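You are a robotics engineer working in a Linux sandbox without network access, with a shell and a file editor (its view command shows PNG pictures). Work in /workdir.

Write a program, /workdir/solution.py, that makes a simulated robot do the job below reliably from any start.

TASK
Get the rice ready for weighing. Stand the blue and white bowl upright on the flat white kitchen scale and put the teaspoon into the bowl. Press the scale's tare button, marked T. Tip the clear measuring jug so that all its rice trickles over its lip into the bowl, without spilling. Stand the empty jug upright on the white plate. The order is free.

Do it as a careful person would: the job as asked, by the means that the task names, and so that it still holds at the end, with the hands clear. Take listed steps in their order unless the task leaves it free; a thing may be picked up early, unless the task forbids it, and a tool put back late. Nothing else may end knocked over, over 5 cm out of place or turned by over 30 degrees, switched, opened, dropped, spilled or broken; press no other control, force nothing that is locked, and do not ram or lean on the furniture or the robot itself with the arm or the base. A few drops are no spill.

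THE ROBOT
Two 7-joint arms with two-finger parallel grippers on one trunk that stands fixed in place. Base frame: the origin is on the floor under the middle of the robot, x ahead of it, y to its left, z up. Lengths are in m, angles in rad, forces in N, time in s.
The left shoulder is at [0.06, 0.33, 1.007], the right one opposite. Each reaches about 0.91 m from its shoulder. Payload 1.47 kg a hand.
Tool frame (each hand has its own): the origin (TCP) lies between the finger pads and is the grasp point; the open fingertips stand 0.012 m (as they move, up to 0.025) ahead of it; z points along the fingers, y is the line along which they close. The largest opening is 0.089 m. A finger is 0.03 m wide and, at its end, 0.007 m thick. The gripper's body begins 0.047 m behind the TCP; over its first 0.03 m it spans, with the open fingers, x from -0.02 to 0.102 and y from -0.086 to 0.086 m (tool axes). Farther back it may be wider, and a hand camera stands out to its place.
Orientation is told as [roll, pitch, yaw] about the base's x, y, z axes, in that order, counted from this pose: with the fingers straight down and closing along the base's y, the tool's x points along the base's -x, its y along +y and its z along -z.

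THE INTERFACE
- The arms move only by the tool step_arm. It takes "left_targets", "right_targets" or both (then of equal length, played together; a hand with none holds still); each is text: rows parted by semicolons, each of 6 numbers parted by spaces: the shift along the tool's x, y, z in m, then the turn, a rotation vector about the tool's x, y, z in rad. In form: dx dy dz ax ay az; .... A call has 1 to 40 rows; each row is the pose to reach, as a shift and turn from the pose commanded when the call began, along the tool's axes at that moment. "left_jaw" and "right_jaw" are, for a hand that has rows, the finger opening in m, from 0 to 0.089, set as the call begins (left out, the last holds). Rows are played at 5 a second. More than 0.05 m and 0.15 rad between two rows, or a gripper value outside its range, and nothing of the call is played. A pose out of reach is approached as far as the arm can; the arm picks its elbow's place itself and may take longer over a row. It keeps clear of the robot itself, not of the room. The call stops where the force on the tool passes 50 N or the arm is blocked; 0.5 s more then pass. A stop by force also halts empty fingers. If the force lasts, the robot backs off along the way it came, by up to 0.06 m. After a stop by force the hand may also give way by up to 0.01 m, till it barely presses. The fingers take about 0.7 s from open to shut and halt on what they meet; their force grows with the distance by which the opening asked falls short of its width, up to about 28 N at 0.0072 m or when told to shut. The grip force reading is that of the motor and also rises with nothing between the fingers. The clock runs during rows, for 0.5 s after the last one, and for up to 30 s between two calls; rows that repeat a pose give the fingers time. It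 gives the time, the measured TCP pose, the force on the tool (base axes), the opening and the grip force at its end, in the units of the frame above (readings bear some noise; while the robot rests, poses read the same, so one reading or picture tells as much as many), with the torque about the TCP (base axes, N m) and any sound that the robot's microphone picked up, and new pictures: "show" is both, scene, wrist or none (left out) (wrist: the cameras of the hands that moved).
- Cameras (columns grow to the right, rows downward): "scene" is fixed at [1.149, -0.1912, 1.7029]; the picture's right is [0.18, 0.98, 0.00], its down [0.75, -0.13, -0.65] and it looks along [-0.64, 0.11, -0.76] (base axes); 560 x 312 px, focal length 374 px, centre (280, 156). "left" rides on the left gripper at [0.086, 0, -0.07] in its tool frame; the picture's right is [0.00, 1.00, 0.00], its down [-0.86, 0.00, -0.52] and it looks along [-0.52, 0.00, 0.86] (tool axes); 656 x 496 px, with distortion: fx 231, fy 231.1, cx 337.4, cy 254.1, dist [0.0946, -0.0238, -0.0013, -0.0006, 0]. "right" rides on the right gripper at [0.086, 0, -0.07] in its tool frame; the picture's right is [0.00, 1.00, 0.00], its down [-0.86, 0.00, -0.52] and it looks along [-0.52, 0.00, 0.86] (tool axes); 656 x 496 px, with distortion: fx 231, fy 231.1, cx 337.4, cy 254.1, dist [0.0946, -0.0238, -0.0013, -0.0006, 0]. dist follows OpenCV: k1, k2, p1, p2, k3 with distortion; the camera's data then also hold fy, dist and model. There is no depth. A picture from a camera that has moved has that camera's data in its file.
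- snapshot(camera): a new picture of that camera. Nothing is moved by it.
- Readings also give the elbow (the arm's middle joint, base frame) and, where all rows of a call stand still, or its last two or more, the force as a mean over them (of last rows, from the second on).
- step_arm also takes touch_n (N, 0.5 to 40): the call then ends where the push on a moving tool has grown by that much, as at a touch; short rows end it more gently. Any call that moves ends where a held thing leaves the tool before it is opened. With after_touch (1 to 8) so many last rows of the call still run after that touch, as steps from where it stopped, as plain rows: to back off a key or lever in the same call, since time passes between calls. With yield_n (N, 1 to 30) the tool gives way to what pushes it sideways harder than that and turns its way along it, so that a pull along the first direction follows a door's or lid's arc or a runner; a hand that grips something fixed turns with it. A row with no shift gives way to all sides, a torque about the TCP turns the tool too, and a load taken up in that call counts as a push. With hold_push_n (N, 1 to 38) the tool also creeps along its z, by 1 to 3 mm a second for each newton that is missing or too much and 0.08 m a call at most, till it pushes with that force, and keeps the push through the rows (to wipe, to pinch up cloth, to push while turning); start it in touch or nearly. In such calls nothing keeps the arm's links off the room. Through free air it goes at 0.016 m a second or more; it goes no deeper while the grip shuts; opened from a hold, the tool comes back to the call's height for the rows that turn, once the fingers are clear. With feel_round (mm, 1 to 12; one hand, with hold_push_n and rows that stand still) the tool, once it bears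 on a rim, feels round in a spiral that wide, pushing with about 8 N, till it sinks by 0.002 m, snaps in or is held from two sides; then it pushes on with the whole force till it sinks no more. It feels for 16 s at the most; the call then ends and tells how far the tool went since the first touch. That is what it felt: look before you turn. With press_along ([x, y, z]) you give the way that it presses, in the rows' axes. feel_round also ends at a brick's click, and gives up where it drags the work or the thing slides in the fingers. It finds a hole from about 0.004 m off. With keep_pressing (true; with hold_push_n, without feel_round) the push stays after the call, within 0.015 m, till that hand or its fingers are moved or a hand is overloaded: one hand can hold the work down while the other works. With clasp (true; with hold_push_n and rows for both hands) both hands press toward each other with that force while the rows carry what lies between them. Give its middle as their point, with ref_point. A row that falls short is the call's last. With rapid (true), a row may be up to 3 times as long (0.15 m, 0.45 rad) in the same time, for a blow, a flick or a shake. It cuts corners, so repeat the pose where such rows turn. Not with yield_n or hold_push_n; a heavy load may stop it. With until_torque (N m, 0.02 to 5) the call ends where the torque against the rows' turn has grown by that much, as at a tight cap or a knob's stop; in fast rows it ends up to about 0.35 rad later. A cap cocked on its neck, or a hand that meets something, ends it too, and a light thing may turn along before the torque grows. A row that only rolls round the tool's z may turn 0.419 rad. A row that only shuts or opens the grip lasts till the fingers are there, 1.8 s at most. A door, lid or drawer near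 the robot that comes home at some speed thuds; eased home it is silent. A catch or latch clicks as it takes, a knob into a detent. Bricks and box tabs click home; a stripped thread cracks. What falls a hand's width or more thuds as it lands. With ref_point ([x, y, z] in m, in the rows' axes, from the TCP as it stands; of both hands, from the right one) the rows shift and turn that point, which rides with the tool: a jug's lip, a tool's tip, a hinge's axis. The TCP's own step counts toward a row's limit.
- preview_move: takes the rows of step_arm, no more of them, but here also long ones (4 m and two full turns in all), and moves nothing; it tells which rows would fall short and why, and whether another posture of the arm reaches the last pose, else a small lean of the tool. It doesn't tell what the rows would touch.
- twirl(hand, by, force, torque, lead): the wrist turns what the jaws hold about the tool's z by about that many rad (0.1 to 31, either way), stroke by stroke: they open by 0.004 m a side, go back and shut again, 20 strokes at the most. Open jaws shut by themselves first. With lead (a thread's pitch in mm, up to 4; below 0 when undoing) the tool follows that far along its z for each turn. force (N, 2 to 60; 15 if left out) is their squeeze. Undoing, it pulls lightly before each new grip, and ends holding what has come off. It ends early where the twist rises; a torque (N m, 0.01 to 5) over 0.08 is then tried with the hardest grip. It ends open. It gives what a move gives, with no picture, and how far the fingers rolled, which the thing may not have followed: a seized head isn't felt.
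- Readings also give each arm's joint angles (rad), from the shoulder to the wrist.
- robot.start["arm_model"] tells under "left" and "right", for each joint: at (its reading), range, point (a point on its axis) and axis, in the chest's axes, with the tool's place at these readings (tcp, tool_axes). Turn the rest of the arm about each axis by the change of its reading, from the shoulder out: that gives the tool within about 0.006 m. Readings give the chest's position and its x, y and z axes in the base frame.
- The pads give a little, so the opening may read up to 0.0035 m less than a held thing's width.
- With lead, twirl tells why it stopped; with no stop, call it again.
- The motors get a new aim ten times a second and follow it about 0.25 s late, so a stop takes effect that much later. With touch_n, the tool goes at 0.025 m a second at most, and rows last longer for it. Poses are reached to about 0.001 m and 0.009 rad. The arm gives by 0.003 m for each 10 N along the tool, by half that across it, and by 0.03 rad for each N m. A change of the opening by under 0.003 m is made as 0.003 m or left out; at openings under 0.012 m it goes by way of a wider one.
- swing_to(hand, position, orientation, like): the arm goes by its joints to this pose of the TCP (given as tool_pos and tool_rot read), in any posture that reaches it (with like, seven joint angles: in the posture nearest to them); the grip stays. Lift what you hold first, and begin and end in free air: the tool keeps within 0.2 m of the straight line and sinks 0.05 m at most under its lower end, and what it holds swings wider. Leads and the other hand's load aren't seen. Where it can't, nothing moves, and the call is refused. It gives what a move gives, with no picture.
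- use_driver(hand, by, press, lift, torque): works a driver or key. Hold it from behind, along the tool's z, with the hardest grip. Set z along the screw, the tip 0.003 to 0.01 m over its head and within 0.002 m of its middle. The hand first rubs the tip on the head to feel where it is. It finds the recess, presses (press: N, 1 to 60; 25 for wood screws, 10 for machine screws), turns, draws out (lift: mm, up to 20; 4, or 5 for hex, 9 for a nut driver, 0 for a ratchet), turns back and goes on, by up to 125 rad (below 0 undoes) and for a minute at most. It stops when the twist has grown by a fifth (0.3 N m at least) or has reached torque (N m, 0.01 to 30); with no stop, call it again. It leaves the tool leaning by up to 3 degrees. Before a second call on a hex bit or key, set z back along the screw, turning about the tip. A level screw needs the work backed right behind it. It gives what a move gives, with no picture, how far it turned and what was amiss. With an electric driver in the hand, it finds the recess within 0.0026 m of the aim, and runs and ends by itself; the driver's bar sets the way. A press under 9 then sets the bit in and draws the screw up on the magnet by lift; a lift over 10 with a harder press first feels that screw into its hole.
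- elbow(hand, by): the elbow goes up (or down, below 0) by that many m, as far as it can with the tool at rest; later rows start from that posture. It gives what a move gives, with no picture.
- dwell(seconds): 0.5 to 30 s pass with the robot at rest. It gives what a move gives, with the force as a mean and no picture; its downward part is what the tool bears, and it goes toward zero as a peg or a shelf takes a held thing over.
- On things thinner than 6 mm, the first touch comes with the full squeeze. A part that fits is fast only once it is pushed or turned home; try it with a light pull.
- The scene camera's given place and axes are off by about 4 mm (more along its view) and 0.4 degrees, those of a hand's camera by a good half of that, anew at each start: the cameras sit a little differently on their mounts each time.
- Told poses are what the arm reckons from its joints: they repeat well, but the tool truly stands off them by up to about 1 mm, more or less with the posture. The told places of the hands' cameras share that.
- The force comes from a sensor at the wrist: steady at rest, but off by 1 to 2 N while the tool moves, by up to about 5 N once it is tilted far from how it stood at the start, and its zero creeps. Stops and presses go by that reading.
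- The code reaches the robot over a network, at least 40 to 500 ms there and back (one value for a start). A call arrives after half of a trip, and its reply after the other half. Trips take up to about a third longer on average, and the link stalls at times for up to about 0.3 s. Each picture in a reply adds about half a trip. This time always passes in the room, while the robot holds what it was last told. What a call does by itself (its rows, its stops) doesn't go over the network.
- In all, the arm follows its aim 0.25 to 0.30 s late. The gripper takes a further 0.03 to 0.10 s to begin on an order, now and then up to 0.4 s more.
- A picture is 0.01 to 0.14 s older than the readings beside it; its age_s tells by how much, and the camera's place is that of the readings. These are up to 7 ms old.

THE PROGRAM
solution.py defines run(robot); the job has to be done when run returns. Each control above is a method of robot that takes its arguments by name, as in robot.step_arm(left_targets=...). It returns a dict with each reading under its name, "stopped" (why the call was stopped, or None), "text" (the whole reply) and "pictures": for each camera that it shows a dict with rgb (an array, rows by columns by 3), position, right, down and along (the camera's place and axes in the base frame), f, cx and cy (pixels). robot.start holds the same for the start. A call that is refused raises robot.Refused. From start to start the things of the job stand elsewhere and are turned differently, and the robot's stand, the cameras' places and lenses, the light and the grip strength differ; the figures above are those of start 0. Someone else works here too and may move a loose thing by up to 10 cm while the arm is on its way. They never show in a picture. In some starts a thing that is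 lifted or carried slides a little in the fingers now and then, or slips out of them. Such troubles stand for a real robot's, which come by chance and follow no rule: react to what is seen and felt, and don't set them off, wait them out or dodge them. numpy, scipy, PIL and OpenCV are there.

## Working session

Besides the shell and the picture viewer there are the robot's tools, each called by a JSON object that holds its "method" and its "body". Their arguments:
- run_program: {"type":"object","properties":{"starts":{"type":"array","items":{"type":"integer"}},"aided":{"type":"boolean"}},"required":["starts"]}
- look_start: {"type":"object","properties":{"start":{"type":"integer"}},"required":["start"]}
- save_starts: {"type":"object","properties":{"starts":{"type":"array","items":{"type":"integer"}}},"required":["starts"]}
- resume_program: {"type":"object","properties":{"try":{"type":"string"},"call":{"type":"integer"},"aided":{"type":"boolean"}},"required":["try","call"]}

Start 0 reads:
t: 0.0
left_tool_pos: [0.3437, 0.1882, 1.181]
left_tool_rot: [0.0, 0.0, 0.0]
left_ft_force: [0.0, 0.0, 0.0]
left_torque: [0.0, 0.0, 0.0]
left_finger_gap: 0.0888
left_gripper_force: 0.1
left_joint angles: [1.279, -0.567, -0.504, 1.847, -0.269, 1.796, -2.36]
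left_elbow: [0.0501, 0.451, 1.279]
right_tool_pos: [0.3615, -0.1503, 1.1698]
right_tool_rot: [0.0, 0.0, 0.0]
right_ft_force: [0.0, 0.0, 0.0]
right_torque: [0.0, 0.0, 0.0]
right_finger_gap: 0.0888
right_gripper_force: 0.0
right_joint angles: [1.063, -0.405, -0.377, 1.817, -0.147, 1.702, -2.449]
right_elbow: [0.0421, -0.401, 1.2958]
chest position: [-0.0001, 0.0, 1.0069]
chest axes: [[1.0, -0.0004, 0.0], [0.0004, 1.0, 0.0], [0.0, 0.0, 1.0]]
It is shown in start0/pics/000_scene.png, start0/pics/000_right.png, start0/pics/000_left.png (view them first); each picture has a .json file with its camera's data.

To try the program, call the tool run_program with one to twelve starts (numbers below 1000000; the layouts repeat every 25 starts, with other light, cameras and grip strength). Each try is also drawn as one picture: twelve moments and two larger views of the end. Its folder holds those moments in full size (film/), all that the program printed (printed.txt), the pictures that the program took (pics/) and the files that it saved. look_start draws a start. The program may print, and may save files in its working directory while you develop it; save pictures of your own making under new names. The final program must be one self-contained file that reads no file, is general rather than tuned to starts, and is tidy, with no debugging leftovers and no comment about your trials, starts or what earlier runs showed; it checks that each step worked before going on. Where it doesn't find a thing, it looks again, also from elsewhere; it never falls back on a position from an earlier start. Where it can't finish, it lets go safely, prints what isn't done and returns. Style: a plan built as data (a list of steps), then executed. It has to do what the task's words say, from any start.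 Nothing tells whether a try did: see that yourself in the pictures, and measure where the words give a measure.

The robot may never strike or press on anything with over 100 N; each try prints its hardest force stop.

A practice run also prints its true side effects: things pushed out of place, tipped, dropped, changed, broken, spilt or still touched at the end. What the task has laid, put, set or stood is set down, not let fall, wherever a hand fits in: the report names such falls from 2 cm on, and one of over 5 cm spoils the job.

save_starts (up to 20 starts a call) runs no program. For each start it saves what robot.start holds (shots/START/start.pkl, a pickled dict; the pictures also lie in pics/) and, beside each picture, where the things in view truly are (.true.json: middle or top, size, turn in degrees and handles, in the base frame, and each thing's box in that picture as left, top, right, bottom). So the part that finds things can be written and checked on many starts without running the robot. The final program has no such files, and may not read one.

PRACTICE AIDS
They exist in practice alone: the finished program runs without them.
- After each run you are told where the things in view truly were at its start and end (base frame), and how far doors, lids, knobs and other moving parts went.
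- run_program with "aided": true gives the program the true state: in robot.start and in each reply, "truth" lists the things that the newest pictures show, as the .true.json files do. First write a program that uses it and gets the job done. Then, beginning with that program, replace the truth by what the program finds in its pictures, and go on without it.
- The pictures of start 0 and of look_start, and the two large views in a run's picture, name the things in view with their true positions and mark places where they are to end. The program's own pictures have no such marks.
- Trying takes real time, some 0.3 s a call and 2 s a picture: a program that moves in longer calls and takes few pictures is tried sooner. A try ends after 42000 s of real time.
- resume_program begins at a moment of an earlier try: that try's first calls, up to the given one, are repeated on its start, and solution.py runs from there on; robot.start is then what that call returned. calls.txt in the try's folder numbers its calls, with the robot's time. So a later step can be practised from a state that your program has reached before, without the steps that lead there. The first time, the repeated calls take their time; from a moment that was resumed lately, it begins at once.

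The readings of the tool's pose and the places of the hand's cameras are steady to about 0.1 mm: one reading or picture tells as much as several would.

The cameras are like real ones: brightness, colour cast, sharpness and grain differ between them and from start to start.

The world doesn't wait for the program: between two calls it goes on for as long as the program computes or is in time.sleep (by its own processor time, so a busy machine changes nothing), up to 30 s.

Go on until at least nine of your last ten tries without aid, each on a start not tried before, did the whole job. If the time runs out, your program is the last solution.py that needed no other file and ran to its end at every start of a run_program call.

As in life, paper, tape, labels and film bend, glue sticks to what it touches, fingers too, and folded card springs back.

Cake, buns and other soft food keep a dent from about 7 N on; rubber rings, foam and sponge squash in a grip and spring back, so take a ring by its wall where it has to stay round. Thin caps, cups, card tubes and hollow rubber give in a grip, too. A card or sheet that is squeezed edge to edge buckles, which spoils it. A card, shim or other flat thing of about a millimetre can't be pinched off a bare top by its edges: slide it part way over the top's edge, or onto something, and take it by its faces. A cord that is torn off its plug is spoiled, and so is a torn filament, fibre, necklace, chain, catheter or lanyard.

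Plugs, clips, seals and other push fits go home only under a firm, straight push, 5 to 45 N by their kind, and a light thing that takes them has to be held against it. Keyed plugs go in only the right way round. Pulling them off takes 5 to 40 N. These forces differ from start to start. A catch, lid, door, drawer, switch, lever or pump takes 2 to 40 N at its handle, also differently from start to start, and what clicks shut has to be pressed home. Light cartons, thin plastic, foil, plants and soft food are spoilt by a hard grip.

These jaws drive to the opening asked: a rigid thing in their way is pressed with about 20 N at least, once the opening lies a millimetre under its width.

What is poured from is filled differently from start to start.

```bash
cd /workdir; ls -laR . | head -50; cat start0/pics/*.json; nproc; python3 -V
```

```text
.:
total 16
drwxr-xr-x  4 agent agent 4096 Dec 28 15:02 .
drwxr-xr-x 22 root  root  4096 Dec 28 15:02 ..
drwxr-xr-x  2 agent agent 4096 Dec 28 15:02 pics
drwxr-xr-x  3 agent agent 4096 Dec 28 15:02 start0

./pics:
total 8
drwxr-xr-x 2 agent agent 4096 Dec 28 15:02 .
drwxr-xr-x 4 agent agent 4096 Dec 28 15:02 ..

./start0:
total 12
drwxr-xr-x 3 agent agent 4096 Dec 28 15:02 .
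drwxr-xr-x 4 agent agent 4096 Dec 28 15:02 ..
drwxr-xr-x 2 agent agent 4096 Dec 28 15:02 pics

./start0/pics:
total 1048
drwxr-xr-x 2 agent agent   4096 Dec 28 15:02 .
drwxr-xr-x 3 agent agent   4096 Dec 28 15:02 ..
-rw-r--r-- 1 agent agent    272 Jan  1  1970 000_left.json
-rw-r--r-- 1 agent agent 370497 Jan  1  1970 000_left.png
-rw-r--r-- 1 agent agent    277 Jan  1  1970 000_right.json
-rw-r--r-- 1 agent agent 401869 Jan  1  1970 000_right.png
-rw-r--r-- 1 agent agent    195 Jan  1  1970 000_scene.json
-rw-r--r-- 1 agent agent 274044 Jan  1  1970 000_scene.png
{"position": [0.2578, 0.1899, 1.2511], "right": [0.0003, 1.0, -0.001], "down": [0.856, 0.0003, 0.5169], "along": [0.5169, -0.001, -0.856], "f": 231.0, "cx": 337.4, "cy": 254.1, "fy": 231.1, "dist": [0.0946, -0.0238, -0.0013, -0.0006, 0], "model": "radial", "age_s": 0.053}{"position": [0.2763, -0.1503, 1.2398], "right": [0.0012, 1.0, -0.001], "down": [0.8557, -0.0005, 0.5175], "along": [0.5175, -0.0015, -0.8557], "f": 231.0, "cx": 337.4, "cy": 254.1, "fy": 231.1, "dist": [0.0946, -0.0238, -0.0013, -0.0006, 0], "model": "radial", "age_s": 0.034}{"position": [1.149, -0.1912, 1.7029], "right": [0.1763, 0.9843, 0.0], "down": [0.751, -0.1345, -0.6465], "along": [-0.6364, 0.114, -0.7629], "f": 374.0, "cx": 280.0, "cy": 156.0, "age_s": 0.025}2
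Python 3.13.15
```

View /workdir/start0/pics/000_scene.png

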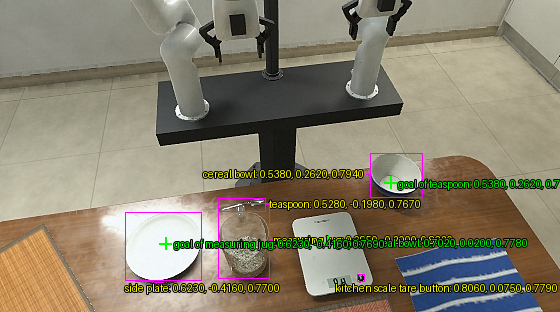

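View /workdir/start0/pics/000_right.png

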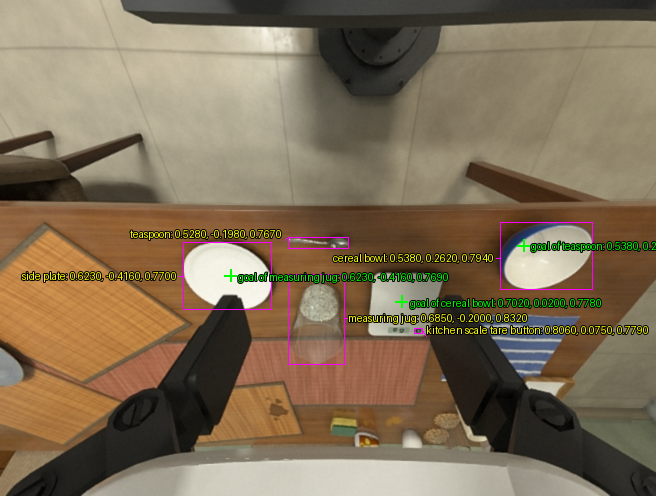

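View /workdir/start0/pics/000_left.png

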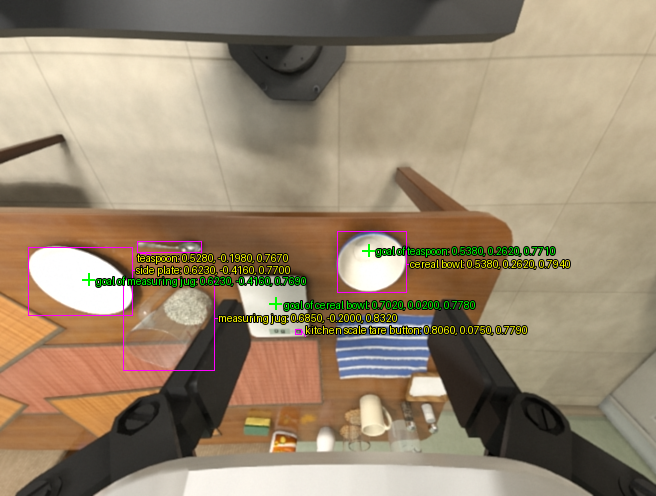

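{"method": "save_starts", "body": {"starts": [0,1,2,3,4,5,6,7,8,9,10,11,12,13,14,15,16,17,18,19]}}

```text
shots/0: start.pkl, pics/000_scene.true.json, pics/000_right.true.json, pics/000_left.true.json
shots/1: start.pkl, pics/000_scene.true.json, pics/000_right.true.json, pics/000_left.true.json
shots/2: start.pkl, pics/000_scene.true.json, pics/000_right.true.json, pics/000_left.true.json
shots/3: start.pkl, pics/000_scene.true.json, pics/000_right.true.json, pics/000_left.true.json
shots/4: start.pkl, pics/000_scene.true.json, pics/000_right.true.json, pics/000_left.true.json
shots/5: start.pkl, pics/000_scene.true.json, pics/000_right.true.json, pics/000_left.true.json
shots/6: start.pkl, pics/000_scene.true.json, pics/000_right.true.json, pics/000_left.true.json
shots/7: start.pkl, pics/000_scene.true.json, pics/000_right.true.json, pics/000_left.true.json
shots/8: start.pkl, pics/000_scene.true.json, pics/000_right.true.json, pics/000_left.true.json
shots/9: start.pkl, pics/000_scene.true.json, pics/000_right.true.json, pics/000_left.true.json
shots/10: start.pkl, pics/000_scene.true.json, pics/000_right.true.json, pics/000_left.true.json
shots/11: start.pkl, pics/000_scene.true.json, pics/000_right.true.json, pics/000_left.true.json
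shots/12: start.pkl, pics/000_scene.true.json, pics/000_right.true.json, pics/000_left.true.json
shots/13: start.pkl, pics/000_scene.true.json, pics/000_right.true.json, pics/000_left.true.json
shots/14: start.pkl, pics/000_scene.true.json, pics/000_right.true.json, pics/000_left.true.json
shots/15: start.pkl, pics/000_scene.true.json, pics/000_right.true.json, pics/000_left.true.json
shots/16: start.pkl, pics/000_scene.true.json, pics/000_right.true.json, pics/000_left.true.json
shots/17: start.pkl, pics/000_scene.true.json, pics/000_right.true.json, pics/000_left.true.json
shots/18: start.pkl, pics/000_scene.true.json, pics/000_right.true.json, pics/000_left.true.json
shots/19: start.pkl, pics/000_scene.true.json, pics/000_right.true.json, pics/000_left.true.json
```

```bash
cd /workdir; ls -R shots | head -40; cat shots/0/pics/*.true.json
```

```text
shots:
0
1
10
11
12
13
14
15
16
17
18
19
2
3
4
5
6
7
8
9

shots/0:
pics
start.pkl

shots/0/pics:
000_left.json
000_left.png
000_left.true.json
000_right.json
000_right.png
000_right.true.json
000_scene.json
000_scene.png
000_scene.true.json

shots/1:
pics
start.pkl
{"time_s": 0.0, "things": [{"name": "cereal bowl", "centre": [0.538, 0.262, 0.794], "size": [0.15, 0.148, 0.068], "yaw": -125.0, "tilt": 0, "foot_top_z": [0.76, 0.828], "box": [337, 231, 406, 292]}, {"name": "kitchen scale pan", "top": [0.702, 0.02, 0.778], "size": [0.146, 0.14], "yaw": 90.0}, {"name": "teaspoon", "centre": [0.528, -0.198, 0.767], "size": [0.14, 0.029, 0.014], "yaw": 90.0, "tilt": 0, "foot_top_z": [0.76, 0.774], "handles": [[0.528, -0.218, 0.767]], "box": [137, 241, 201, 252]}, {"name": "kitchen scale tare button", "centre": [0.806, 0.075, 0.779], "handles": [[0.806, 0.075, 0.781]], "moves": "slides", "axis": [0.0, 0.0, -1.0], "now": -0.0, "shut_open":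 [0.0, 0.002], "box": [295, 329, 301, 334]}, {"name": "measuring jug", "centre": [0.685, -0.2, 0.832], "size": [0.173, 0.12, 0.145], "yaw": 180.0, "tilt": 0, "foot_top_z": [0.76, 0.905], "handles": [[0.605, -0.2, 0.84]], "box": [123, 279, 214, 370]}, {"name": "side plate", "centre": [0.623, -0.416, 0.77], "size": [0.2, 0.197, 0.02], "yaw": 60.0, "tilt": 0, "foot_top_z": [0.76, 0.78], "box": [28, 247, 132, 315]}]}{"time_s": 0.0, "things": [{"name": "cereal bowl", "centre": [0.538, 0.262, 0.794], "size": [0.15, 0.148, 0.068], "yaw": -125.0, "tilt": 0, "foot_top_z": [0.76, 0.828], "box": [500, 222, 592, 289]}, {"name": "kitchen scale pan", "top": [0.702, 0.02, 0.778], "size": [0.146, 0.14], "yaw": 90.0}, {"name": "teaspoon", "centre": [0.528, -0.198, 0.767], "size": [0.14, 0.029, 0.014], "yaw": 90.0, "tilt": 0, "foot_top_z": [0.76, 0.774], "handles": [[0.528, -0.218, 0.767]], "box": [288, 237, 348, 248]}, {"name": "kitchen scale tare button", "centre": [0.806, 0.075, 0.779], "handles": [[0.806, 0.075, 0.781]], "moves": "slides", "axis": [0.0, 0.0, -1.0], "now": -0.0, "shut_open": [0.0, 0.002], "box": [414, 328, 422, 333]}, {"name": "measuring jug", "centre": [0.685, -0.2, 0.832], "size": [0.173, 0.12, 0.145], "yaw": 180.0, "tilt": 0, "foot_top_z": [0.76, 0.905], "handles": [[0.605, -0.2, 0.84]], "box": [288, 274, 344, 364]}, {"name": "side plate", "centre": [0.623, -0.416, 0.77], "size": [0.2, 0.197, 0.02], "yaw": 60.0, "tilt": 0, "foot_top_z": [0.76, 0.78], "box": [183, 242, 271, 309]}]}{"time_s": 0.0, "things": [{"name": "cereal bowl", "centre": [0.538, 0.262, 0.794], "size": [0.15, 0.148, 0.068], "yaw": -125.0, "tilt": 0, "foot_top_z": [0.76, 0.828], "box": [370, 153, 422, 197]}, {"name": "kitchen scale pan", "top": [0.702, 0.02, 0.778], "size": [0.146, 0.14], "yaw": 90.0},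 {"name": "teaspoon", "centre": [0.528, -0.198, 0.767], "size": [0.14, 0.029, 0.014], "yaw": 90.0, "tilt": 0, "foot_top_z": [0.76, 0.774], "handles": [[0.528, -0.218, 0.767]], "box": [218, 198, 265, 211]}, {"name": "kitchen scale tare button", "centre": [0.806, 0.075, 0.779], "handles": [[0.806, 0.075, 0.781]], "moves": "slides", "axis": [0.0, 0.0, -1.0], "now": -0.0, "shut_open": [0.0, 0.002], "box": [357, 274, 364, 281]}, {"name": "measuring jug", "centre": [0.685, -0.2, 0.832], "size": [0.173, 0.12, 0.145], "yaw": 180.0, "tilt": 0, "foot_top_z": [0.76, 0.905], "handles": [[0.605, -0.2, 0.84]], "box": [218, 203, 269, 278]}, {"name": "side plate", "centre": [0.623, -0.416, 0.77], "size": [0.2, 0.197, 0.02], "yaw": 60.0, "tilt": 0, "foot_top_z": [0.76, 0.78], "box": [125, 212, 201, 280]}]}
```

```bash
cd /workdir; cat > tab.py <<'E'
import json,glob,sys,pickle
def truth(s):
    d={}
    for f in glob.glob(f'shots/{s}/pics/*.true.json'):
        for t in json.load(open(f))['things']: d[t['name']]=t
    return d
if __name__=='__main__':
  ss=sorted(int(p.split('/')[1]) for p in glob.glob('shots/*'))
  for n in ['cereal bowl','kitchen scale pan','kitchen scale tare button','teaspoon','measuring jug','side plate']:
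    print(n)
    for s in ss:
        t=truth(s).get(n)
        if t: print(s,{k:v for k,v in t.items() if k not in('name','box','moves','axis','shut_open','now','tilt')})
        else: print(s,None)
  print({k for s in ss for k in truth(s)})
E
python3 tab.py; python3 -c "
import pickle
d=pickle.load(open('shots/0/start.pkl','rb'))
for k,v in d.items():
    if k!='pictures': print(k,v)
print({k:{a:(b if a!='rgb' else b.shape) for a,b in v.items()} for k,v in d['pictures'].items()})
"
```

```text
cereal bowl
0 {'centre': [0.538, 0.262, 0.794], 'size': [0.15, 0.148, 0.068], 'yaw': -125.0, 'foot_top_z': [0.76, 0.828]}
1 {'centre': [0.62, 0.404, 0.794], 'size': [0.15, 0.148, 0.068], 'yaw': -91.0, 'foot_top_z': [0.76, 0.828]}
2 {'centre': [0.524, 0.483, 0.794], 'size': [0.15, 0.148, 0.068], 'yaw': -122.0, 'foot_top_z': [0.76, 0.828]}
3 {'centre': [0.598, 0.45, 0.794], 'size': [0.15, 0.148, 0.068], 'yaw': 167.0, 'foot_top_z': [0.76, 0.828]}
4 {'centre': [0.507, 0.409, 0.794], 'size': [0.15, 0.148, 0.068], 'yaw': -37.0, 'foot_top_z': [0.76, 0.828]}
5 {'centre': [0.632, 0.49, 0.794], 'size': [0.15, 0.148, 0.068], 'yaw': -4.0, 'foot_top_z': [0.76, 0.828]}
6 {'centre': [0.572, 0.206, 0.794], 'size': [0.15, 0.148, 0.068], 'yaw': -178.0, 'foot_top_z': [0.76, 0.828]}
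7 {'centre': [0.495, 0.333, 0.794], 'size': [0.15, 0.148, 0.068], 'yaw': 46.0, 'foot_top_z': [0.76, 0.828]}
8 {'centre': [0.535, 0.523, 0.794], 'size': [0.15, 0.148, 0.068], 'yaw': -176.0, 'foot_top_z': [0.76, 0.828]}
9 {'centre': [0.654, 0.281, 0.794], 'size': [0.15, 0.148, 0.068], 'yaw': 68.0, 'foot_top_z': [0.76, 0.828]}
10 {'centre': [0.544, 0.388, 0.794], 'size': [0.15, 0.148, 0.068], 'yaw': -86.0, 'foot_top_z': [0.76, 0.828]}
11 {'centre': [0.495, 0.418, 0.794], 'size': [0.15, 0.148, 0.068], 'yaw': -35.0, 'foot_top_z': [0.76, 0.828]}
12 {'centre': [0.46, 0.42, 0.794], 'size': [0.15, 0.148, 0.068], 'yaw': -123.0, 'foot_top_z': [0.76, 0.828]}
13 {'centre': [0.616, 0.318, 0.794], 'size': [0.15, 0.148, 0.068], 'yaw': -99.0, 'foot_top_z': [0.76, 0.828]}
14 {'centre': [0.5, 0.434, 0.794], 'size': [0.15, 0.148, 0.068], 'yaw': -44.0, 'foot_top_z': [0.76, 0.828]}
15 {'centre': [0.608, 0.419, 0.794], 'size': [0.15, 0.148, 0.068], 'yaw': 14.0, 'foot_top_z': [0.76, 0.828]}
16 {'centre': [0.628, 0.501, 0.794], 'size': [0.15, 0.148, 0.068], 'yaw': -108.0, 'foot_top_z': [0.76, 0.828]}
17 {'centre': [0.463, 0.379, 0.794], 'size': [0.15, 0.148, 0.068], 'yaw': -93.0, 'foot_top_z': [0.76, 0.828]}
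18 {'centre': [0.426, 0.366, 0.794], 'size': [0.15, 0.148, 0.068], 'yaw': -173.0, 'foot_top_z': [0.76, 0.828]}
19 {'centre': [0.585, 0.478, 0.794], 'size': [0.15, 0.148, 0.068], 'yaw': 81.0, 'foot_top_z': [0.76, 0.828]}
kitchen scale pan
0 {'top': [0.702, 0.02, 0.778], 'size': [0.146, 0.14], 'yaw': 90.0}
1 {'top': [0.652, 0.07, 0.778], 'size': [0.146, 0.14], 'yaw': 90.0}
2 {'top': [0.652, 0.07, 0.778], 'size': [0.146, 0.14], 'yaw': 90.0}
3 {'top': [0.652, 0.07, 0.778], 'size': [0.146, 0.14], 'yaw': 90.0}
4 {'top': [0.602, 0.02, 0.778], 'size': [0.146, 0.14], 'yaw': 90.0}
5 {'top': [0.702, 0.12, 0.778], 'size': [0.146, 0.14], 'yaw': 90.0}
6 {'top': [0.652, 0.02, 0.778], 'size': [0.146, 0.14], 'yaw': 90.0}
7 {'top': [0.602, 0.12, 0.778], 'size': [0.146, 0.14], 'yaw': 90.0}
8 {'top': [0.652, 0.12, 0.778], 'size': [0.146, 0.14], 'yaw': 90.0}
9 {'top': [0.702, 0.02, 0.778], 'size': [0.146, 0.14], 'yaw': 90.0}
10 {'top': [0.602, 0.02, 0.778], 'size': [0.146, 0.14], 'yaw': 90.0}
11 {'top': [0.602, 0.07, 0.778], 'size': [0.146, 0.14], 'yaw': 90.0}
12 {'top': [0.602, 0.02, 0.778], 'size': [0.146, 0.14], 'yaw': 90.0}
13 {'top': [0.652, 0.12, 0.778], 'size': [0.146, 0.14], 'yaw': 90.0}
14 {'top': [0.652, 0.02, 0.778], 'size': [0.146, 0.14], 'yaw': 90.0}
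15 {'top': [0.652, 0.07, 0.778], 'size': [0.146, 0.14], 'yaw': 90.0}
16 {'top': [0.702, 0.12, 0.778], 'size': [0.146, 0.14], 'yaw': 90.0}
17 {'top': [0.652, 0.07, 0.778], 'size': [0.146, 0.14], 'yaw': 90.0}
18 {'top': [0.602, 0.12, 0.778], 'size': [0.146, 0.14], 'yaw': 90.0}
19 {'top': [0.702, 0.12, 0.778], 'size': [0.146, 0.14], 'yaw': 90.0}
kitchen scale tare button
0 {'centre': [0.806, 0.075, 0.779], 'handles': [[0.806, 0.075, 0.781]]}
1 {'centre': [0.756, 0.125, 0.779], 'handles': [[0.756, 0.125, 0.781]]}
2 {'centre': [0.756, 0.125, 0.779], 'handles': [[0.756, 0.125, 0.781]]}
3 {'centre': [0.756, 0.125, 0.779], 'handles': [[0.756, 0.125, 0.781]]}
4 {'centre': [0.706, 0.075, 0.779], 'handles': [[0.706, 0.075, 0.781]]}
5 {'centre': [0.806, 0.175, 0.779], 'handles': [[0.806, 0.175, 0.781]]}
6 {'centre': [0.756, 0.075, 0.779], 'handles': [[0.756, 0.075, 0.781]]}
7 {'centre': [0.706, 0.175, 0.779], 'handles': [[0.706, 0.175, 0.781]]}
8 {'centre': [0.756, 0.175, 0.779], 'handles': [[0.756, 0.175, 0.781]]}
9 {'centre': [0.806, 0.075, 0.779], 'handles': [[0.806, 0.075, 0.781]]}
10 {'centre': [0.706, 0.075, 0.779], 'handles': [[0.706, 0.075, 0.781]]}
11 {'centre': [0.706, 0.125, 0.779], 'handles': [[0.706, 0.125, 0.781]]}
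12 {'centre': [0.706, 0.075, 0.779], 'handles': [[0.706, 0.075, 0.781]]}
13 {'centre': [0.756, 0.175, 0.779], 'handles': [[0.756, 0.175, 0.781]]}
14 {'centre': [0.756, 0.075, 0.779], 'handles': [[0.756, 0.075, 0.781]]}
15 {'centre': [0.756, 0.125, 0.779], 'handles': [[0.756, 0.125, 0.781]]}
16 {'centre': [0.806, 0.175, 0.779], 'handles': [[0.806, 0.175, 0.781]]}
17 {'centre': [0.756, 0.125, 0.779], 'handles': [[0.756, 0.125, 0.781]]}
18 {'centre': [0.706, 0.175, 0.779], 'handles': [[0.706, 0.175, 0.781]]}
19 {'centre': [0.806, 0.175, 0.779], 'handles': [[0.806, 0.175, 0.781]]}
teaspoon
0 {'centre': [0.528, -0.198, 0.767], 'size': [0.14, 0.029, 0.014], 'yaw': 90.0, 'foot_top_z': [0.76, 0.774], 'handles': [[0.528, -0.218, 0.767]]}
1 {'centre': [0.454, 0.229, 0.767], 'size': [0.14, 0.029, 0.014], 'yaw': -106.0, 'foot_top_z': [0.76, 0.774], 'handles': [[0.459, 0.248, 0.767]]}
2 {'centre': [0.503, 0.109, 0.767], 'size': [0.14, 0.029, 0.014], 'yaw': 75.0, 'foot_top_z': [0.76, 0.774], 'handles': [[0.498, 0.09, 0.767]]}
3 {'centre': [0.492, -0.004, 0.767], 'size': [0.14, 0.029, 0.014], 'yaw': -81.0, 'foot_top_z': [0.76, 0.774], 'handles': [[0.489, 0.015, 0.767]]}
4 {'centre': [0.401, -0.014, 0.767], 'size': [0.14, 0.029, 0.014], 'yaw': 56.0, 'foot_top_z': [0.76, 0.774], 'handles': [[0.39, -0.03, 0.767]]}
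5 {'centre': [0.518, 0.231, 0.767], 'size': [0.14, 0.029, 0.014], 'yaw': 93.0, 'foot_top_z': [0.76, 0.774], 'handles': [[0.519, 0.212, 0.767]]}
6 {'centre': [0.449, 0.201, 0.767], 'size': [0.14, 0.029, 0.014], 'yaw': -103.0, 'foot_top_z': [0.76, 0.774], 'handles': [[0.453, 0.22, 0.767]]}
7 {'centre': [0.419, -0.073, 0.767], 'size': [0.14, 0.029, 0.014], 'yaw': -178.0, 'foot_top_z': [0.76, 0.774], 'handles': [[0.438, -0.073, 0.767]]}
8 {'centre': [0.458, -0.052, 0.767], 'size': [0.14, 0.029, 0.014], 'yaw': -22.0, 'foot_top_z': [0.76, 0.774], 'handles': [[0.44, -0.045, 0.767]]}
9 {'centre': [0.547, -0.026, 0.767], 'size': [0.14, 0.029, 0.014], 'yaw': 105.0, 'foot_top_z': [0.76, 0.774], 'handles': [[0.552, -0.045, 0.767]]}
10 {'centre': [0.413, 0.016, 0.767], 'size': [0.14, 0.029, 0.014], 'yaw': 156.0, 'foot_top_z': [0.76, 0.774], 'handles': [[0.431, 0.008, 0.767]]}
11 {'centre': [0.431, 0.211, 0.767], 'size': [0.14, 0.029, 0.014], 'yaw': -36.0, 'foot_top_z': [0.76, 0.774], 'handles': [[0.415, 0.222, 0.767]]}
12 {'centre': [0.437, -0.126, 0.767], 'size': [0.14, 0.029, 0.014], 'yaw': -82.0, 'foot_top_z': [0.76, 0.774], 'handles': [[0.434, -0.107, 0.767]]}
13 {'centre': [0.442, 0.002, 0.767], 'size': [0.14, 0.029, 0.014], 'yaw': 113.0, 'foot_top_z': [0.76, 0.774], 'handles': [[0.45, -0.016, 0.767]]}
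14 {'centre': [0.447, -0.216, 0.767], 'size': [0.14, 0.029, 0.014], 'yaw': -78.0, 'foot_top_z': [0.76, 0.774], 'handles': [[0.443, -0.197, 0.767]]}
15 {'centre': [0.471, -0.077, 0.767], 'size': [0.14, 0.029, 0.014], 'yaw': 36.0, 'foot_top_z': [0.76, 0.774], 'handles': [[0.455, -0.089, 0.767]]}
16 {'centre': [0.523, 0.267, 0.767], 'size': [0.14, 0.029, 0.014], 'yaw': -46.0, 'foot_top_z': [0.76, 0.774], 'handles': [[0.509, 0.281, 0.767]]}
17 {'centre': [0.464, 0.154, 0.767], 'size': [0.14, 0.029, 0.014], 'yaw': 22.0, 'foot_top_z': [0.76, 0.774], 'handles': [[0.446, 0.147, 0.767]]}
18 {'centre': [0.423, 0.132, 0.767], 'size': [0.14, 0.029, 0.014], 'yaw': 177.0, 'foot_top_z': [0.76, 0.774], 'handles': [[0.442, 0.131, 0.767]]}
19 {'centre': [0.522, 0.09, 0.767], 'size': [0.14, 0.029, 0.014], 'yaw': 71.0, 'foot_top_z': [0.76, 0.774], 'handles': [[0.516, 0.071, 0.767]]}
measuring jug
0 {'centre': [0.685, -0.2, 0.832], 'size': [0.173, 0.12, 0.145], 'yaw': 180.0, 'foot_top_z': [0.76, 0.905], 'handles': [[0.605, -0.2, 0.84]]}
1 {'centre': [0.667, -0.124, 0.832], 'size': [0.173, 0.12, 0.145], 'yaw': 158.0, 'foot_top_z': [0.76, 0.905], 'handles': [[0.593, -0.094, 0.84]]}
2 {'centre': [0.635, -0.15, 0.832], 'size': [0.173, 0.12, 0.145], 'yaw': 180.0, 'foot_top_z': [0.76, 0.905], 'handles': [[0.555, -0.15, 0.84]]}
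3 {'centre': [0.698, -0.131, 0.832], 'size': [0.173, 0.12, 0.145], 'yaw': 7.0, 'foot_top_z': [0.76, 0.905], 'handles': [[0.778, -0.121, 0.84]]}
4 {'centre': [0.624, -0.182, 0.832], 'size': [0.173, 0.12, 0.145], 'yaw': -137.0, 'foot_top_z': [0.76, 0.905], 'handles': [[0.566, -0.238, 0.84]]}
5 {'centre': [0.554, -0.093, 0.832], 'size': [0.173, 0.12, 0.145], 'yaw': -12.0, 'foot_top_z': [0.76, 0.905], 'handles': [[0.633, -0.11, 0.84]]}
6 {'centre': [0.588, -0.186, 0.832], 'size': [0.173, 0.12, 0.145], 'yaw': -9.0, 'foot_top_z': [0.76, 0.905], 'handles': [[0.668, -0.199, 0.84]]}
7 {'centre': [0.604, -0.062, 0.832], 'size': [0.173, 0.12, 0.145], 'yaw': -171.0, 'foot_top_z': [0.76, 0.905], 'handles': [[0.524, -0.074, 0.84]]}
8 {'centre': [0.635, -0.1, 0.832], 'size': [0.173, 0.12, 0.145], 'yaw': 180.0, 'foot_top_z': [0.76, 0.905], 'handles': [[0.555, -0.1, 0.84]]}
9 {'centre': [0.716, -0.17, 0.832], 'size': [0.173, 0.12, 0.145], 'yaw': 23.0, 'foot_top_z': [0.76, 0.905], 'handles': [[0.791, -0.139, 0.84]]}
10 {'centre': [0.514, -0.22, 0.832], 'size': [0.173, 0.12, 0.145], 'yaw': 1.0, 'foot_top_z': [0.76, 0.905], 'handles': [[0.594, -0.219, 0.84]]}
11 {'centre': [0.496, -0.147, 0.832], 'size': [0.173, 0.12, 0.145], 'yaw': 10.0, 'foot_top_z': [0.76, 0.905], 'handles': [[0.576, -0.133, 0.84]]}
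12 {'centre': [0.64, -0.186, 0.832], 'size': [0.173, 0.12, 0.145], 'yaw': -146.0, 'foot_top_z': [0.76, 0.905], 'handles': [[0.573, -0.231, 0.84]]}
13 {'centre': [0.609, -0.068, 0.832], 'size': [0.173, 0.12, 0.145], 'yaw': 168.0, 'foot_top_z': [0.76, 0.905], 'handles': [[0.53, -0.051, 0.84]]}
14 {'centre': [0.694, -0.184, 0.832], 'size': [0.173, 0.12, 0.145], 'yaw': 12.0, 'foot_top_z': [0.76, 0.905], 'handles': [[0.773, -0.168, 0.84]]}
15 {'centre': [0.653, -0.13, 0.832], 'size': [0.173, 0.12, 0.145], 'yaw': 150.0, 'foot_top_z': [0.76, 0.905], 'handles': [[0.584, -0.09, 0.84]]}
16 {'centre': [0.6, -0.045, 0.832], 'size': [0.173, 0.12, 0.145], 'yaw': 179.0, 'foot_top_z': [0.76, 0.905], 'handles': [[0.52, -0.044, 0.84]]}
17 {'centre': [0.594, -0.176, 0.832], 'size': [0.173, 0.12, 0.145], 'yaw': 174.0, 'foot_top_z': [0.76, 0.905], 'handles': [[0.514, -0.168, 0.84]]}
18 {'centre': [0.52, -0.071, 0.832], 'size': [0.173, 0.12, 0.145], 'yaw': 12.0, 'foot_top_z': [0.76, 0.905], 'handles': [[0.599, -0.055, 0.84]]}
19 {'centre': [0.708, -0.072, 0.832], 'size': [0.173, 0.12, 0.145], 'yaw': -164.0, 'foot_top_z': [0.76, 0.905], 'handles': [[0.631, -0.094, 0.84]]}
side plate
0 {'centre': [0.623, -0.416, 0.77], 'size': [0.2, 0.197, 0.02], 'yaw': 60.0, 'foot_top_z': [0.76, 0.78]}
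1 {'centre': [0.679, -0.38, 0.77], 'size': [0.2, 0.197, 0.02], 'yaw': -88.0, 'foot_top_z': [0.76, 0.78]}
2 {'centre': [0.617, -0.375, 0.77], 'size': [0.2, 0.197, 0.02], 'yaw': 160.0, 'foot_top_z': [0.76, 0.78]}
3 {'centre': [0.504, -0.335, 0.77], 'size': [0.2, 0.197, 0.02], 'yaw': -98.0, 'foot_top_z': [0.76, 0.78]}
4 {'centre': [0.566, -0.448, 0.77], 'size': [0.2, 0.197, 0.02], 'yaw': 83.0, 'foot_top_z': [0.76, 0.78]}
5 {'centre': [0.598, -0.323, 0.77], 'size': [0.2, 0.197, 0.02], 'yaw': 177.0, 'foot_top_z': [0.76, 0.78]}
6 {'centre': [0.652, -0.428, 0.77], 'size': [0.2, 0.197, 0.02], 'yaw': -95.0, 'foot_top_z': [0.76, 0.78]}
7 {'centre': [0.562, -0.304, 0.77], 'size': [0.2, 0.197, 0.02], 'yaw': -5.0, 'foot_top_z': [0.76, 0.78]}
8 {'centre': [0.625, -0.324, 0.77], 'size': [0.2, 0.197, 0.02], 'yaw': 77.0, 'foot_top_z': [0.76, 0.78]}
9 {'centre': [0.676, -0.425, 0.77], 'size': [0.2, 0.197, 0.02], 'yaw': -117.0, 'foot_top_z': [0.76, 0.78]}
10 {'centre': [0.544, -0.417, 0.77], 'size': [0.2, 0.197, 0.02], 'yaw': -171.0, 'foot_top_z': [0.76, 0.78]}
11 {'centre': [0.625, -0.406, 0.77], 'size': [0.2, 0.197, 0.02], 'yaw': 178.0, 'foot_top_z': [0.76, 0.78]}
12 {'centre': [0.545, -0.436, 0.77], 'size': [0.2, 0.197, 0.02], 'yaw': -73.0, 'foot_top_z': [0.76, 0.78]}
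13 {'centre': [0.615, -0.332, 0.77], 'size': [0.2, 0.197, 0.02], 'yaw': 20.0, 'foot_top_z': [0.76, 0.78]}
14 {'centre': [0.672, -0.405, 0.77], 'size': [0.2, 0.197, 0.02], 'yaw': 4.0, 'foot_top_z': [0.76, 0.78]}
15 {'centre': [0.536, -0.377, 0.77], 'size': [0.2, 0.197, 0.02], 'yaw': -171.0, 'foot_top_z': [0.76, 0.78]}
16 {'centre': [0.649, -0.294, 0.77], 'size': [0.2, 0.197, 0.02], 'yaw': -9.0, 'foot_top_z': [0.76, 0.78]}
17 {'centre': [0.625, -0.371, 0.77], 'size': [0.2, 0.197, 0.02], 'yaw': -82.0, 'foot_top_z': [0.76, 0.78]}
18 {'centre': [0.54, -0.304, 0.77], 'size': [0.2, 0.197, 0.02], 'yaw': 16.0, 'foot_top_z': [0.76, 0.78]}
19 {'centre': [0.685, -0.315, 0.77], 'size': [0.2, 0.197, 0.02], 'yaw': -66.0, 'foot_top_z': [0.76, 0.78]}
{'teaspoon', 'kitchen scale pan', 'cereal bowl', 'kitchen scale', 'measuring jug', 'side plate', 'kitchen scale tare button'}
stopped None
text t: 0.0
left_tool_pos: [0.3437, 0.1882, 1.181]
left_tool_rot: [0.0, 0.0, 0.0]
left_ft_force: [0.0, 0.0, 0.0]
left_torque: [0.0, 0.0, 0.0]
left_finger_gap: 0.0888
left_gripper_force: 0.1
left_joint angles: [1.279, -0.567, -0.504, 1.847, -0.269, 1.796, -2.36]
left_elbow: [0.0501, 0.451, 1.279]
right_tool_pos: [0.3615, -0.1503, 1.1698]
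right_tool_rot: [0.0, 0.0, 0.0]
right_ft_force: [0.0, 0.0, 0.0]
right_torque: [0.0, 0.0, 0.0]
right_finger_gap: 0.0888
right_gripper_force: 0.0
right_joint angles: [1.063, -0.405, -0.377, 1.817, -0.147, 1.702, -2.449]
right_elbow: [0.0421, -0.401, 1.2958]
chest position: [-0.0001, 0.0, 1.0069]
chest axes: [[1.0, -0.0004, 0.0], [0.0004, 1.0, 0.0], [0.0, 0.0, 1.0]]
t 0.0
left_tool_pos [0.3437, 0.1882, 1.181]
left_tool_rot [0.0, 0.0, 0.0]
left_ft_force [0.0, 0.0, 0.0]
left_torque [0.0, 0.0, 0.0]
left_finger_gap 0.0888
left_gripper_force 0.1
left_joint angles [1.279, -0.567, -0.504, 1.847, -0.269, 1.796, -2.36]
left_elbow [0.0501, 0.451, 1.279]
right_tool_pos [0.3615, -0.1503, 1.1698]
right_tool_rot [0.0, 0.0, 0.0]
right_ft_force [0.0, 0.0, 0.0]
right_torque [0.0, 0.0, 0.0]
right_finger_gap 0.0888
right_gripper_force 0.0
right_joint angles [1.063, -0.405, -0.377, 1.817, -0.147, 1.702, -2.449]
right_elbow [0.0421, -0.401, 1.2958]
chest position [-0.0001, 0.0, 1.0069]
chest axes [[1.0, -0.0004, 0.0], [0.0004, 1.0, 0.0], [0.0, 0.0, 1.0]]
arm_model {'left': {'at': [1.27898, -0.56706, -0.50405, 1.84691, -0.2693, 1.79542, -2.35916], 'range': [[-3.05433, 3.05433], [-2.02458, 2.05949], [-3.05433, 3.05433], [-0.05236, 3.15905], [-3.05433, 3.05433], [-1.65806, 3.10669], [-3.05433, 3.05433]], 'point': [[0.06, 0.33, 0.0], [0.06, 0.33, 0.0], [0.0147, 0.4807, 0.2471], [0.0502, 0.4509, 0.2718], [0.2898, 0.2419, 0.4209], [0.2898, 0.2419, 0.4209], [0.3437, 0.1884, 0.3239]], 'axis': [[0.0, 0.0, -1.0], [0.9577, 0.2878, 0.0], [0.1546, -0.5144, -0.8435], [0.7214, 0.6421, -0.2594], [-0.6917, 0.6871, -0.2225], [0.7048, 0.7094, 0.0], [0.0002, -0.0002, 1.0]], 'slides': [False, False, False, False, False, False, False], 'tcp': [0.3437, 0.1884, 0.1741], 'tool_axes': [[-1.0, -0.0003, 0.0002], [-0.0003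, 1.0, 0.0002], [-0.0002, 0.0002, -1.0]]}, 'right': {'at': [1.06221, -0.40422, -0.37682, 1.81636, -0.14678, 1.70205, -2.44782], 'range': [[-3.05433, 3.05433], [-2.02458, 2.05949], [-3.05433, 3.05433], [-0.05236, 3.15905], [-3.05433, 3.05433], [-1.65806, 3.10669], [-3.05433, 3.05433]], 'point': [[0.06, -0.33, 0.0], [0.06, -0.33, 0.0], [0.0039, -0.4306, 0.2694], [0.0426, -0.4008, 0.2886], [0.3032, -0.1989, 0.4095], [0.3032, -0.1989, 0.4095], [0.3616, -0.1503, 0.3126]], 'axis': [[0.0, 0.0, 1.0], [-0.8734, 0.487, 0.0], [-0.1915, -0.3435, 0.9194], [-0.6473, 0.7484, 0.1447], [0.7622, 0.6339, 0.1312], [-0.6394, 0.7689, -0.0002], [0.0004, 0.0001, -1.0]], 'slides': [False, False, False, False, False, False, False], 'tcp': [0.3617, -0.1503, 0.1628], 'tool_axes': [[-1.0, 0.0, -0.0004], [0.0, 1.0, 0.0001], [0.0004, 0.0001, -1.0]]}}
{'scene': {'position': array([ 1.149 , -0.1912,  1.7029]), 'right': array([0.1763, 0.9843, 0.    ]), 'down': array([ 0.751 , -0.1345, -0.6465]), 'along': array([-0.6364,  0.114 , -0.7629]), 'f': 374.0, 'cx': 280.0, 'cy': 156.0, 'age_s': 0.025, 'rgb': (312, 560, 3)}, 'right': {'position': array([ 0.2763, -0.1503,  1.2398]), 'right': array([ 0.0012,  1.    , -0.001 ]), 'down': array([ 8.557e-01, -5.000e-04,  5.175e-01]), 'along': array([ 0.5175, -0.0015, -0.8557]), 'f': 231.0, 'cx': 337.4, 'cy': 254.1, 'fy': 231.1, 'dist': array([ 0.0946, -0.0238, -0.0013, -0.0006,  0.    ]), 'model': 'radial', 'age_s': 0.034, 'rgb': (496, 656, 3)}, 'left': {'position': array([0.2578, 0.1899, 1.2511]), 'right': array([ 3.e-04,  1.e+00, -1.e-03]), 'down': array([8.560e-01, 3.000e-04, 5.169e-01]), 'along': array([ 0.5169, -0.001 , -0.856 ]), 'f': 231.0, 'cx': 337.4, 'cy': 254.1, 'fy': 231.1, 'dist': array([ 0.0946, -0.0238, -0.0013, -0.0006,  0.    ]), 'model': 'radial', 'age_s':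 0.053, 'rgb': (496, 656, 3)}}
```

{"method": "save_starts", "body": {"starts": [20,21,22,23,24,25,26,27,28,29,30,31,32,33,34,35,36,37,38,39]}}

```text
shots/20: start.pkl, pics/000_scene.true.json, pics/000_right.true.json, pics/000_left.true.json
shots/21: start.pkl, pics/000_scene.true.json, pics/000_right.true.json, pics/000_left.true.json
shots/22: start.pkl, pics/000_scene.true.json, pics/000_right.true.json, pics/000_left.true.json
shots/23: start.pkl, pics/000_scene.true.json, pics/000_right.true.json, pics/000_left.true.json
shots/24: start.pkl, pics/000_scene.true.json, pics/000_right.true.json, pics/000_left.true.json
shots/25: start.pkl, pics/000_scene.true.json, pics/000_right.true.json, pics/000_left.true.json
shots/26: start.pkl, pics/000_scene.true.json, pics/000_right.true.json, pics/000_left.true.json
shots/27: start.pkl, pics/000_scene.true.json, pics/000_right.true.json, pics/000_left.true.json
shots/28: start.pkl, pics/000_scene.true.json, pics/000_right.true.json, pics/000_left.true.json
shots/29: start.pkl, pics/000_scene.true.json, pics/000_right.true.json, pics/000_left.true.json
shots/30: start.pkl, pics/000_scene.true.json, pics/000_right.true.json, pics/000_left.true.json
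shots/31: start.pkl, pics/000_scene.true.json, pics/000_right.true.json, pics/000_left.true.json
shots/32: start.pkl, pics/000_scene.true.json, pics/000_right.true.json, pics/000_left.true.json
shots/33: start.pkl, pics/000_scene.true.json, pics/000_right.true.json, pics/000_left.true.json
shots/34: start.pkl, pics/000_scene.true.json, pics/000_right.true.json, pics/000_left.true.json
shots/35: start.pkl, pics/000_scene.true.json, pics/000_right.true.json, pics/000_left.true.json
shots/36: start.pkl, pics/000_scene.true.json, pics/000_right.true.json, pics/000_left.true.json
shots/37: start.pkl, pics/000_scene.true.json, pics/000_right.true.json, pics/000_left.true.json
shots/38: start.pkl, pics/000_scene.true.json, pics/000_right.true.json, pics/000_left.true.json
shots/39: start.pkl, pics/000_scene.true.json, pics/000_right.true.json, pics/000_left.true.json
```

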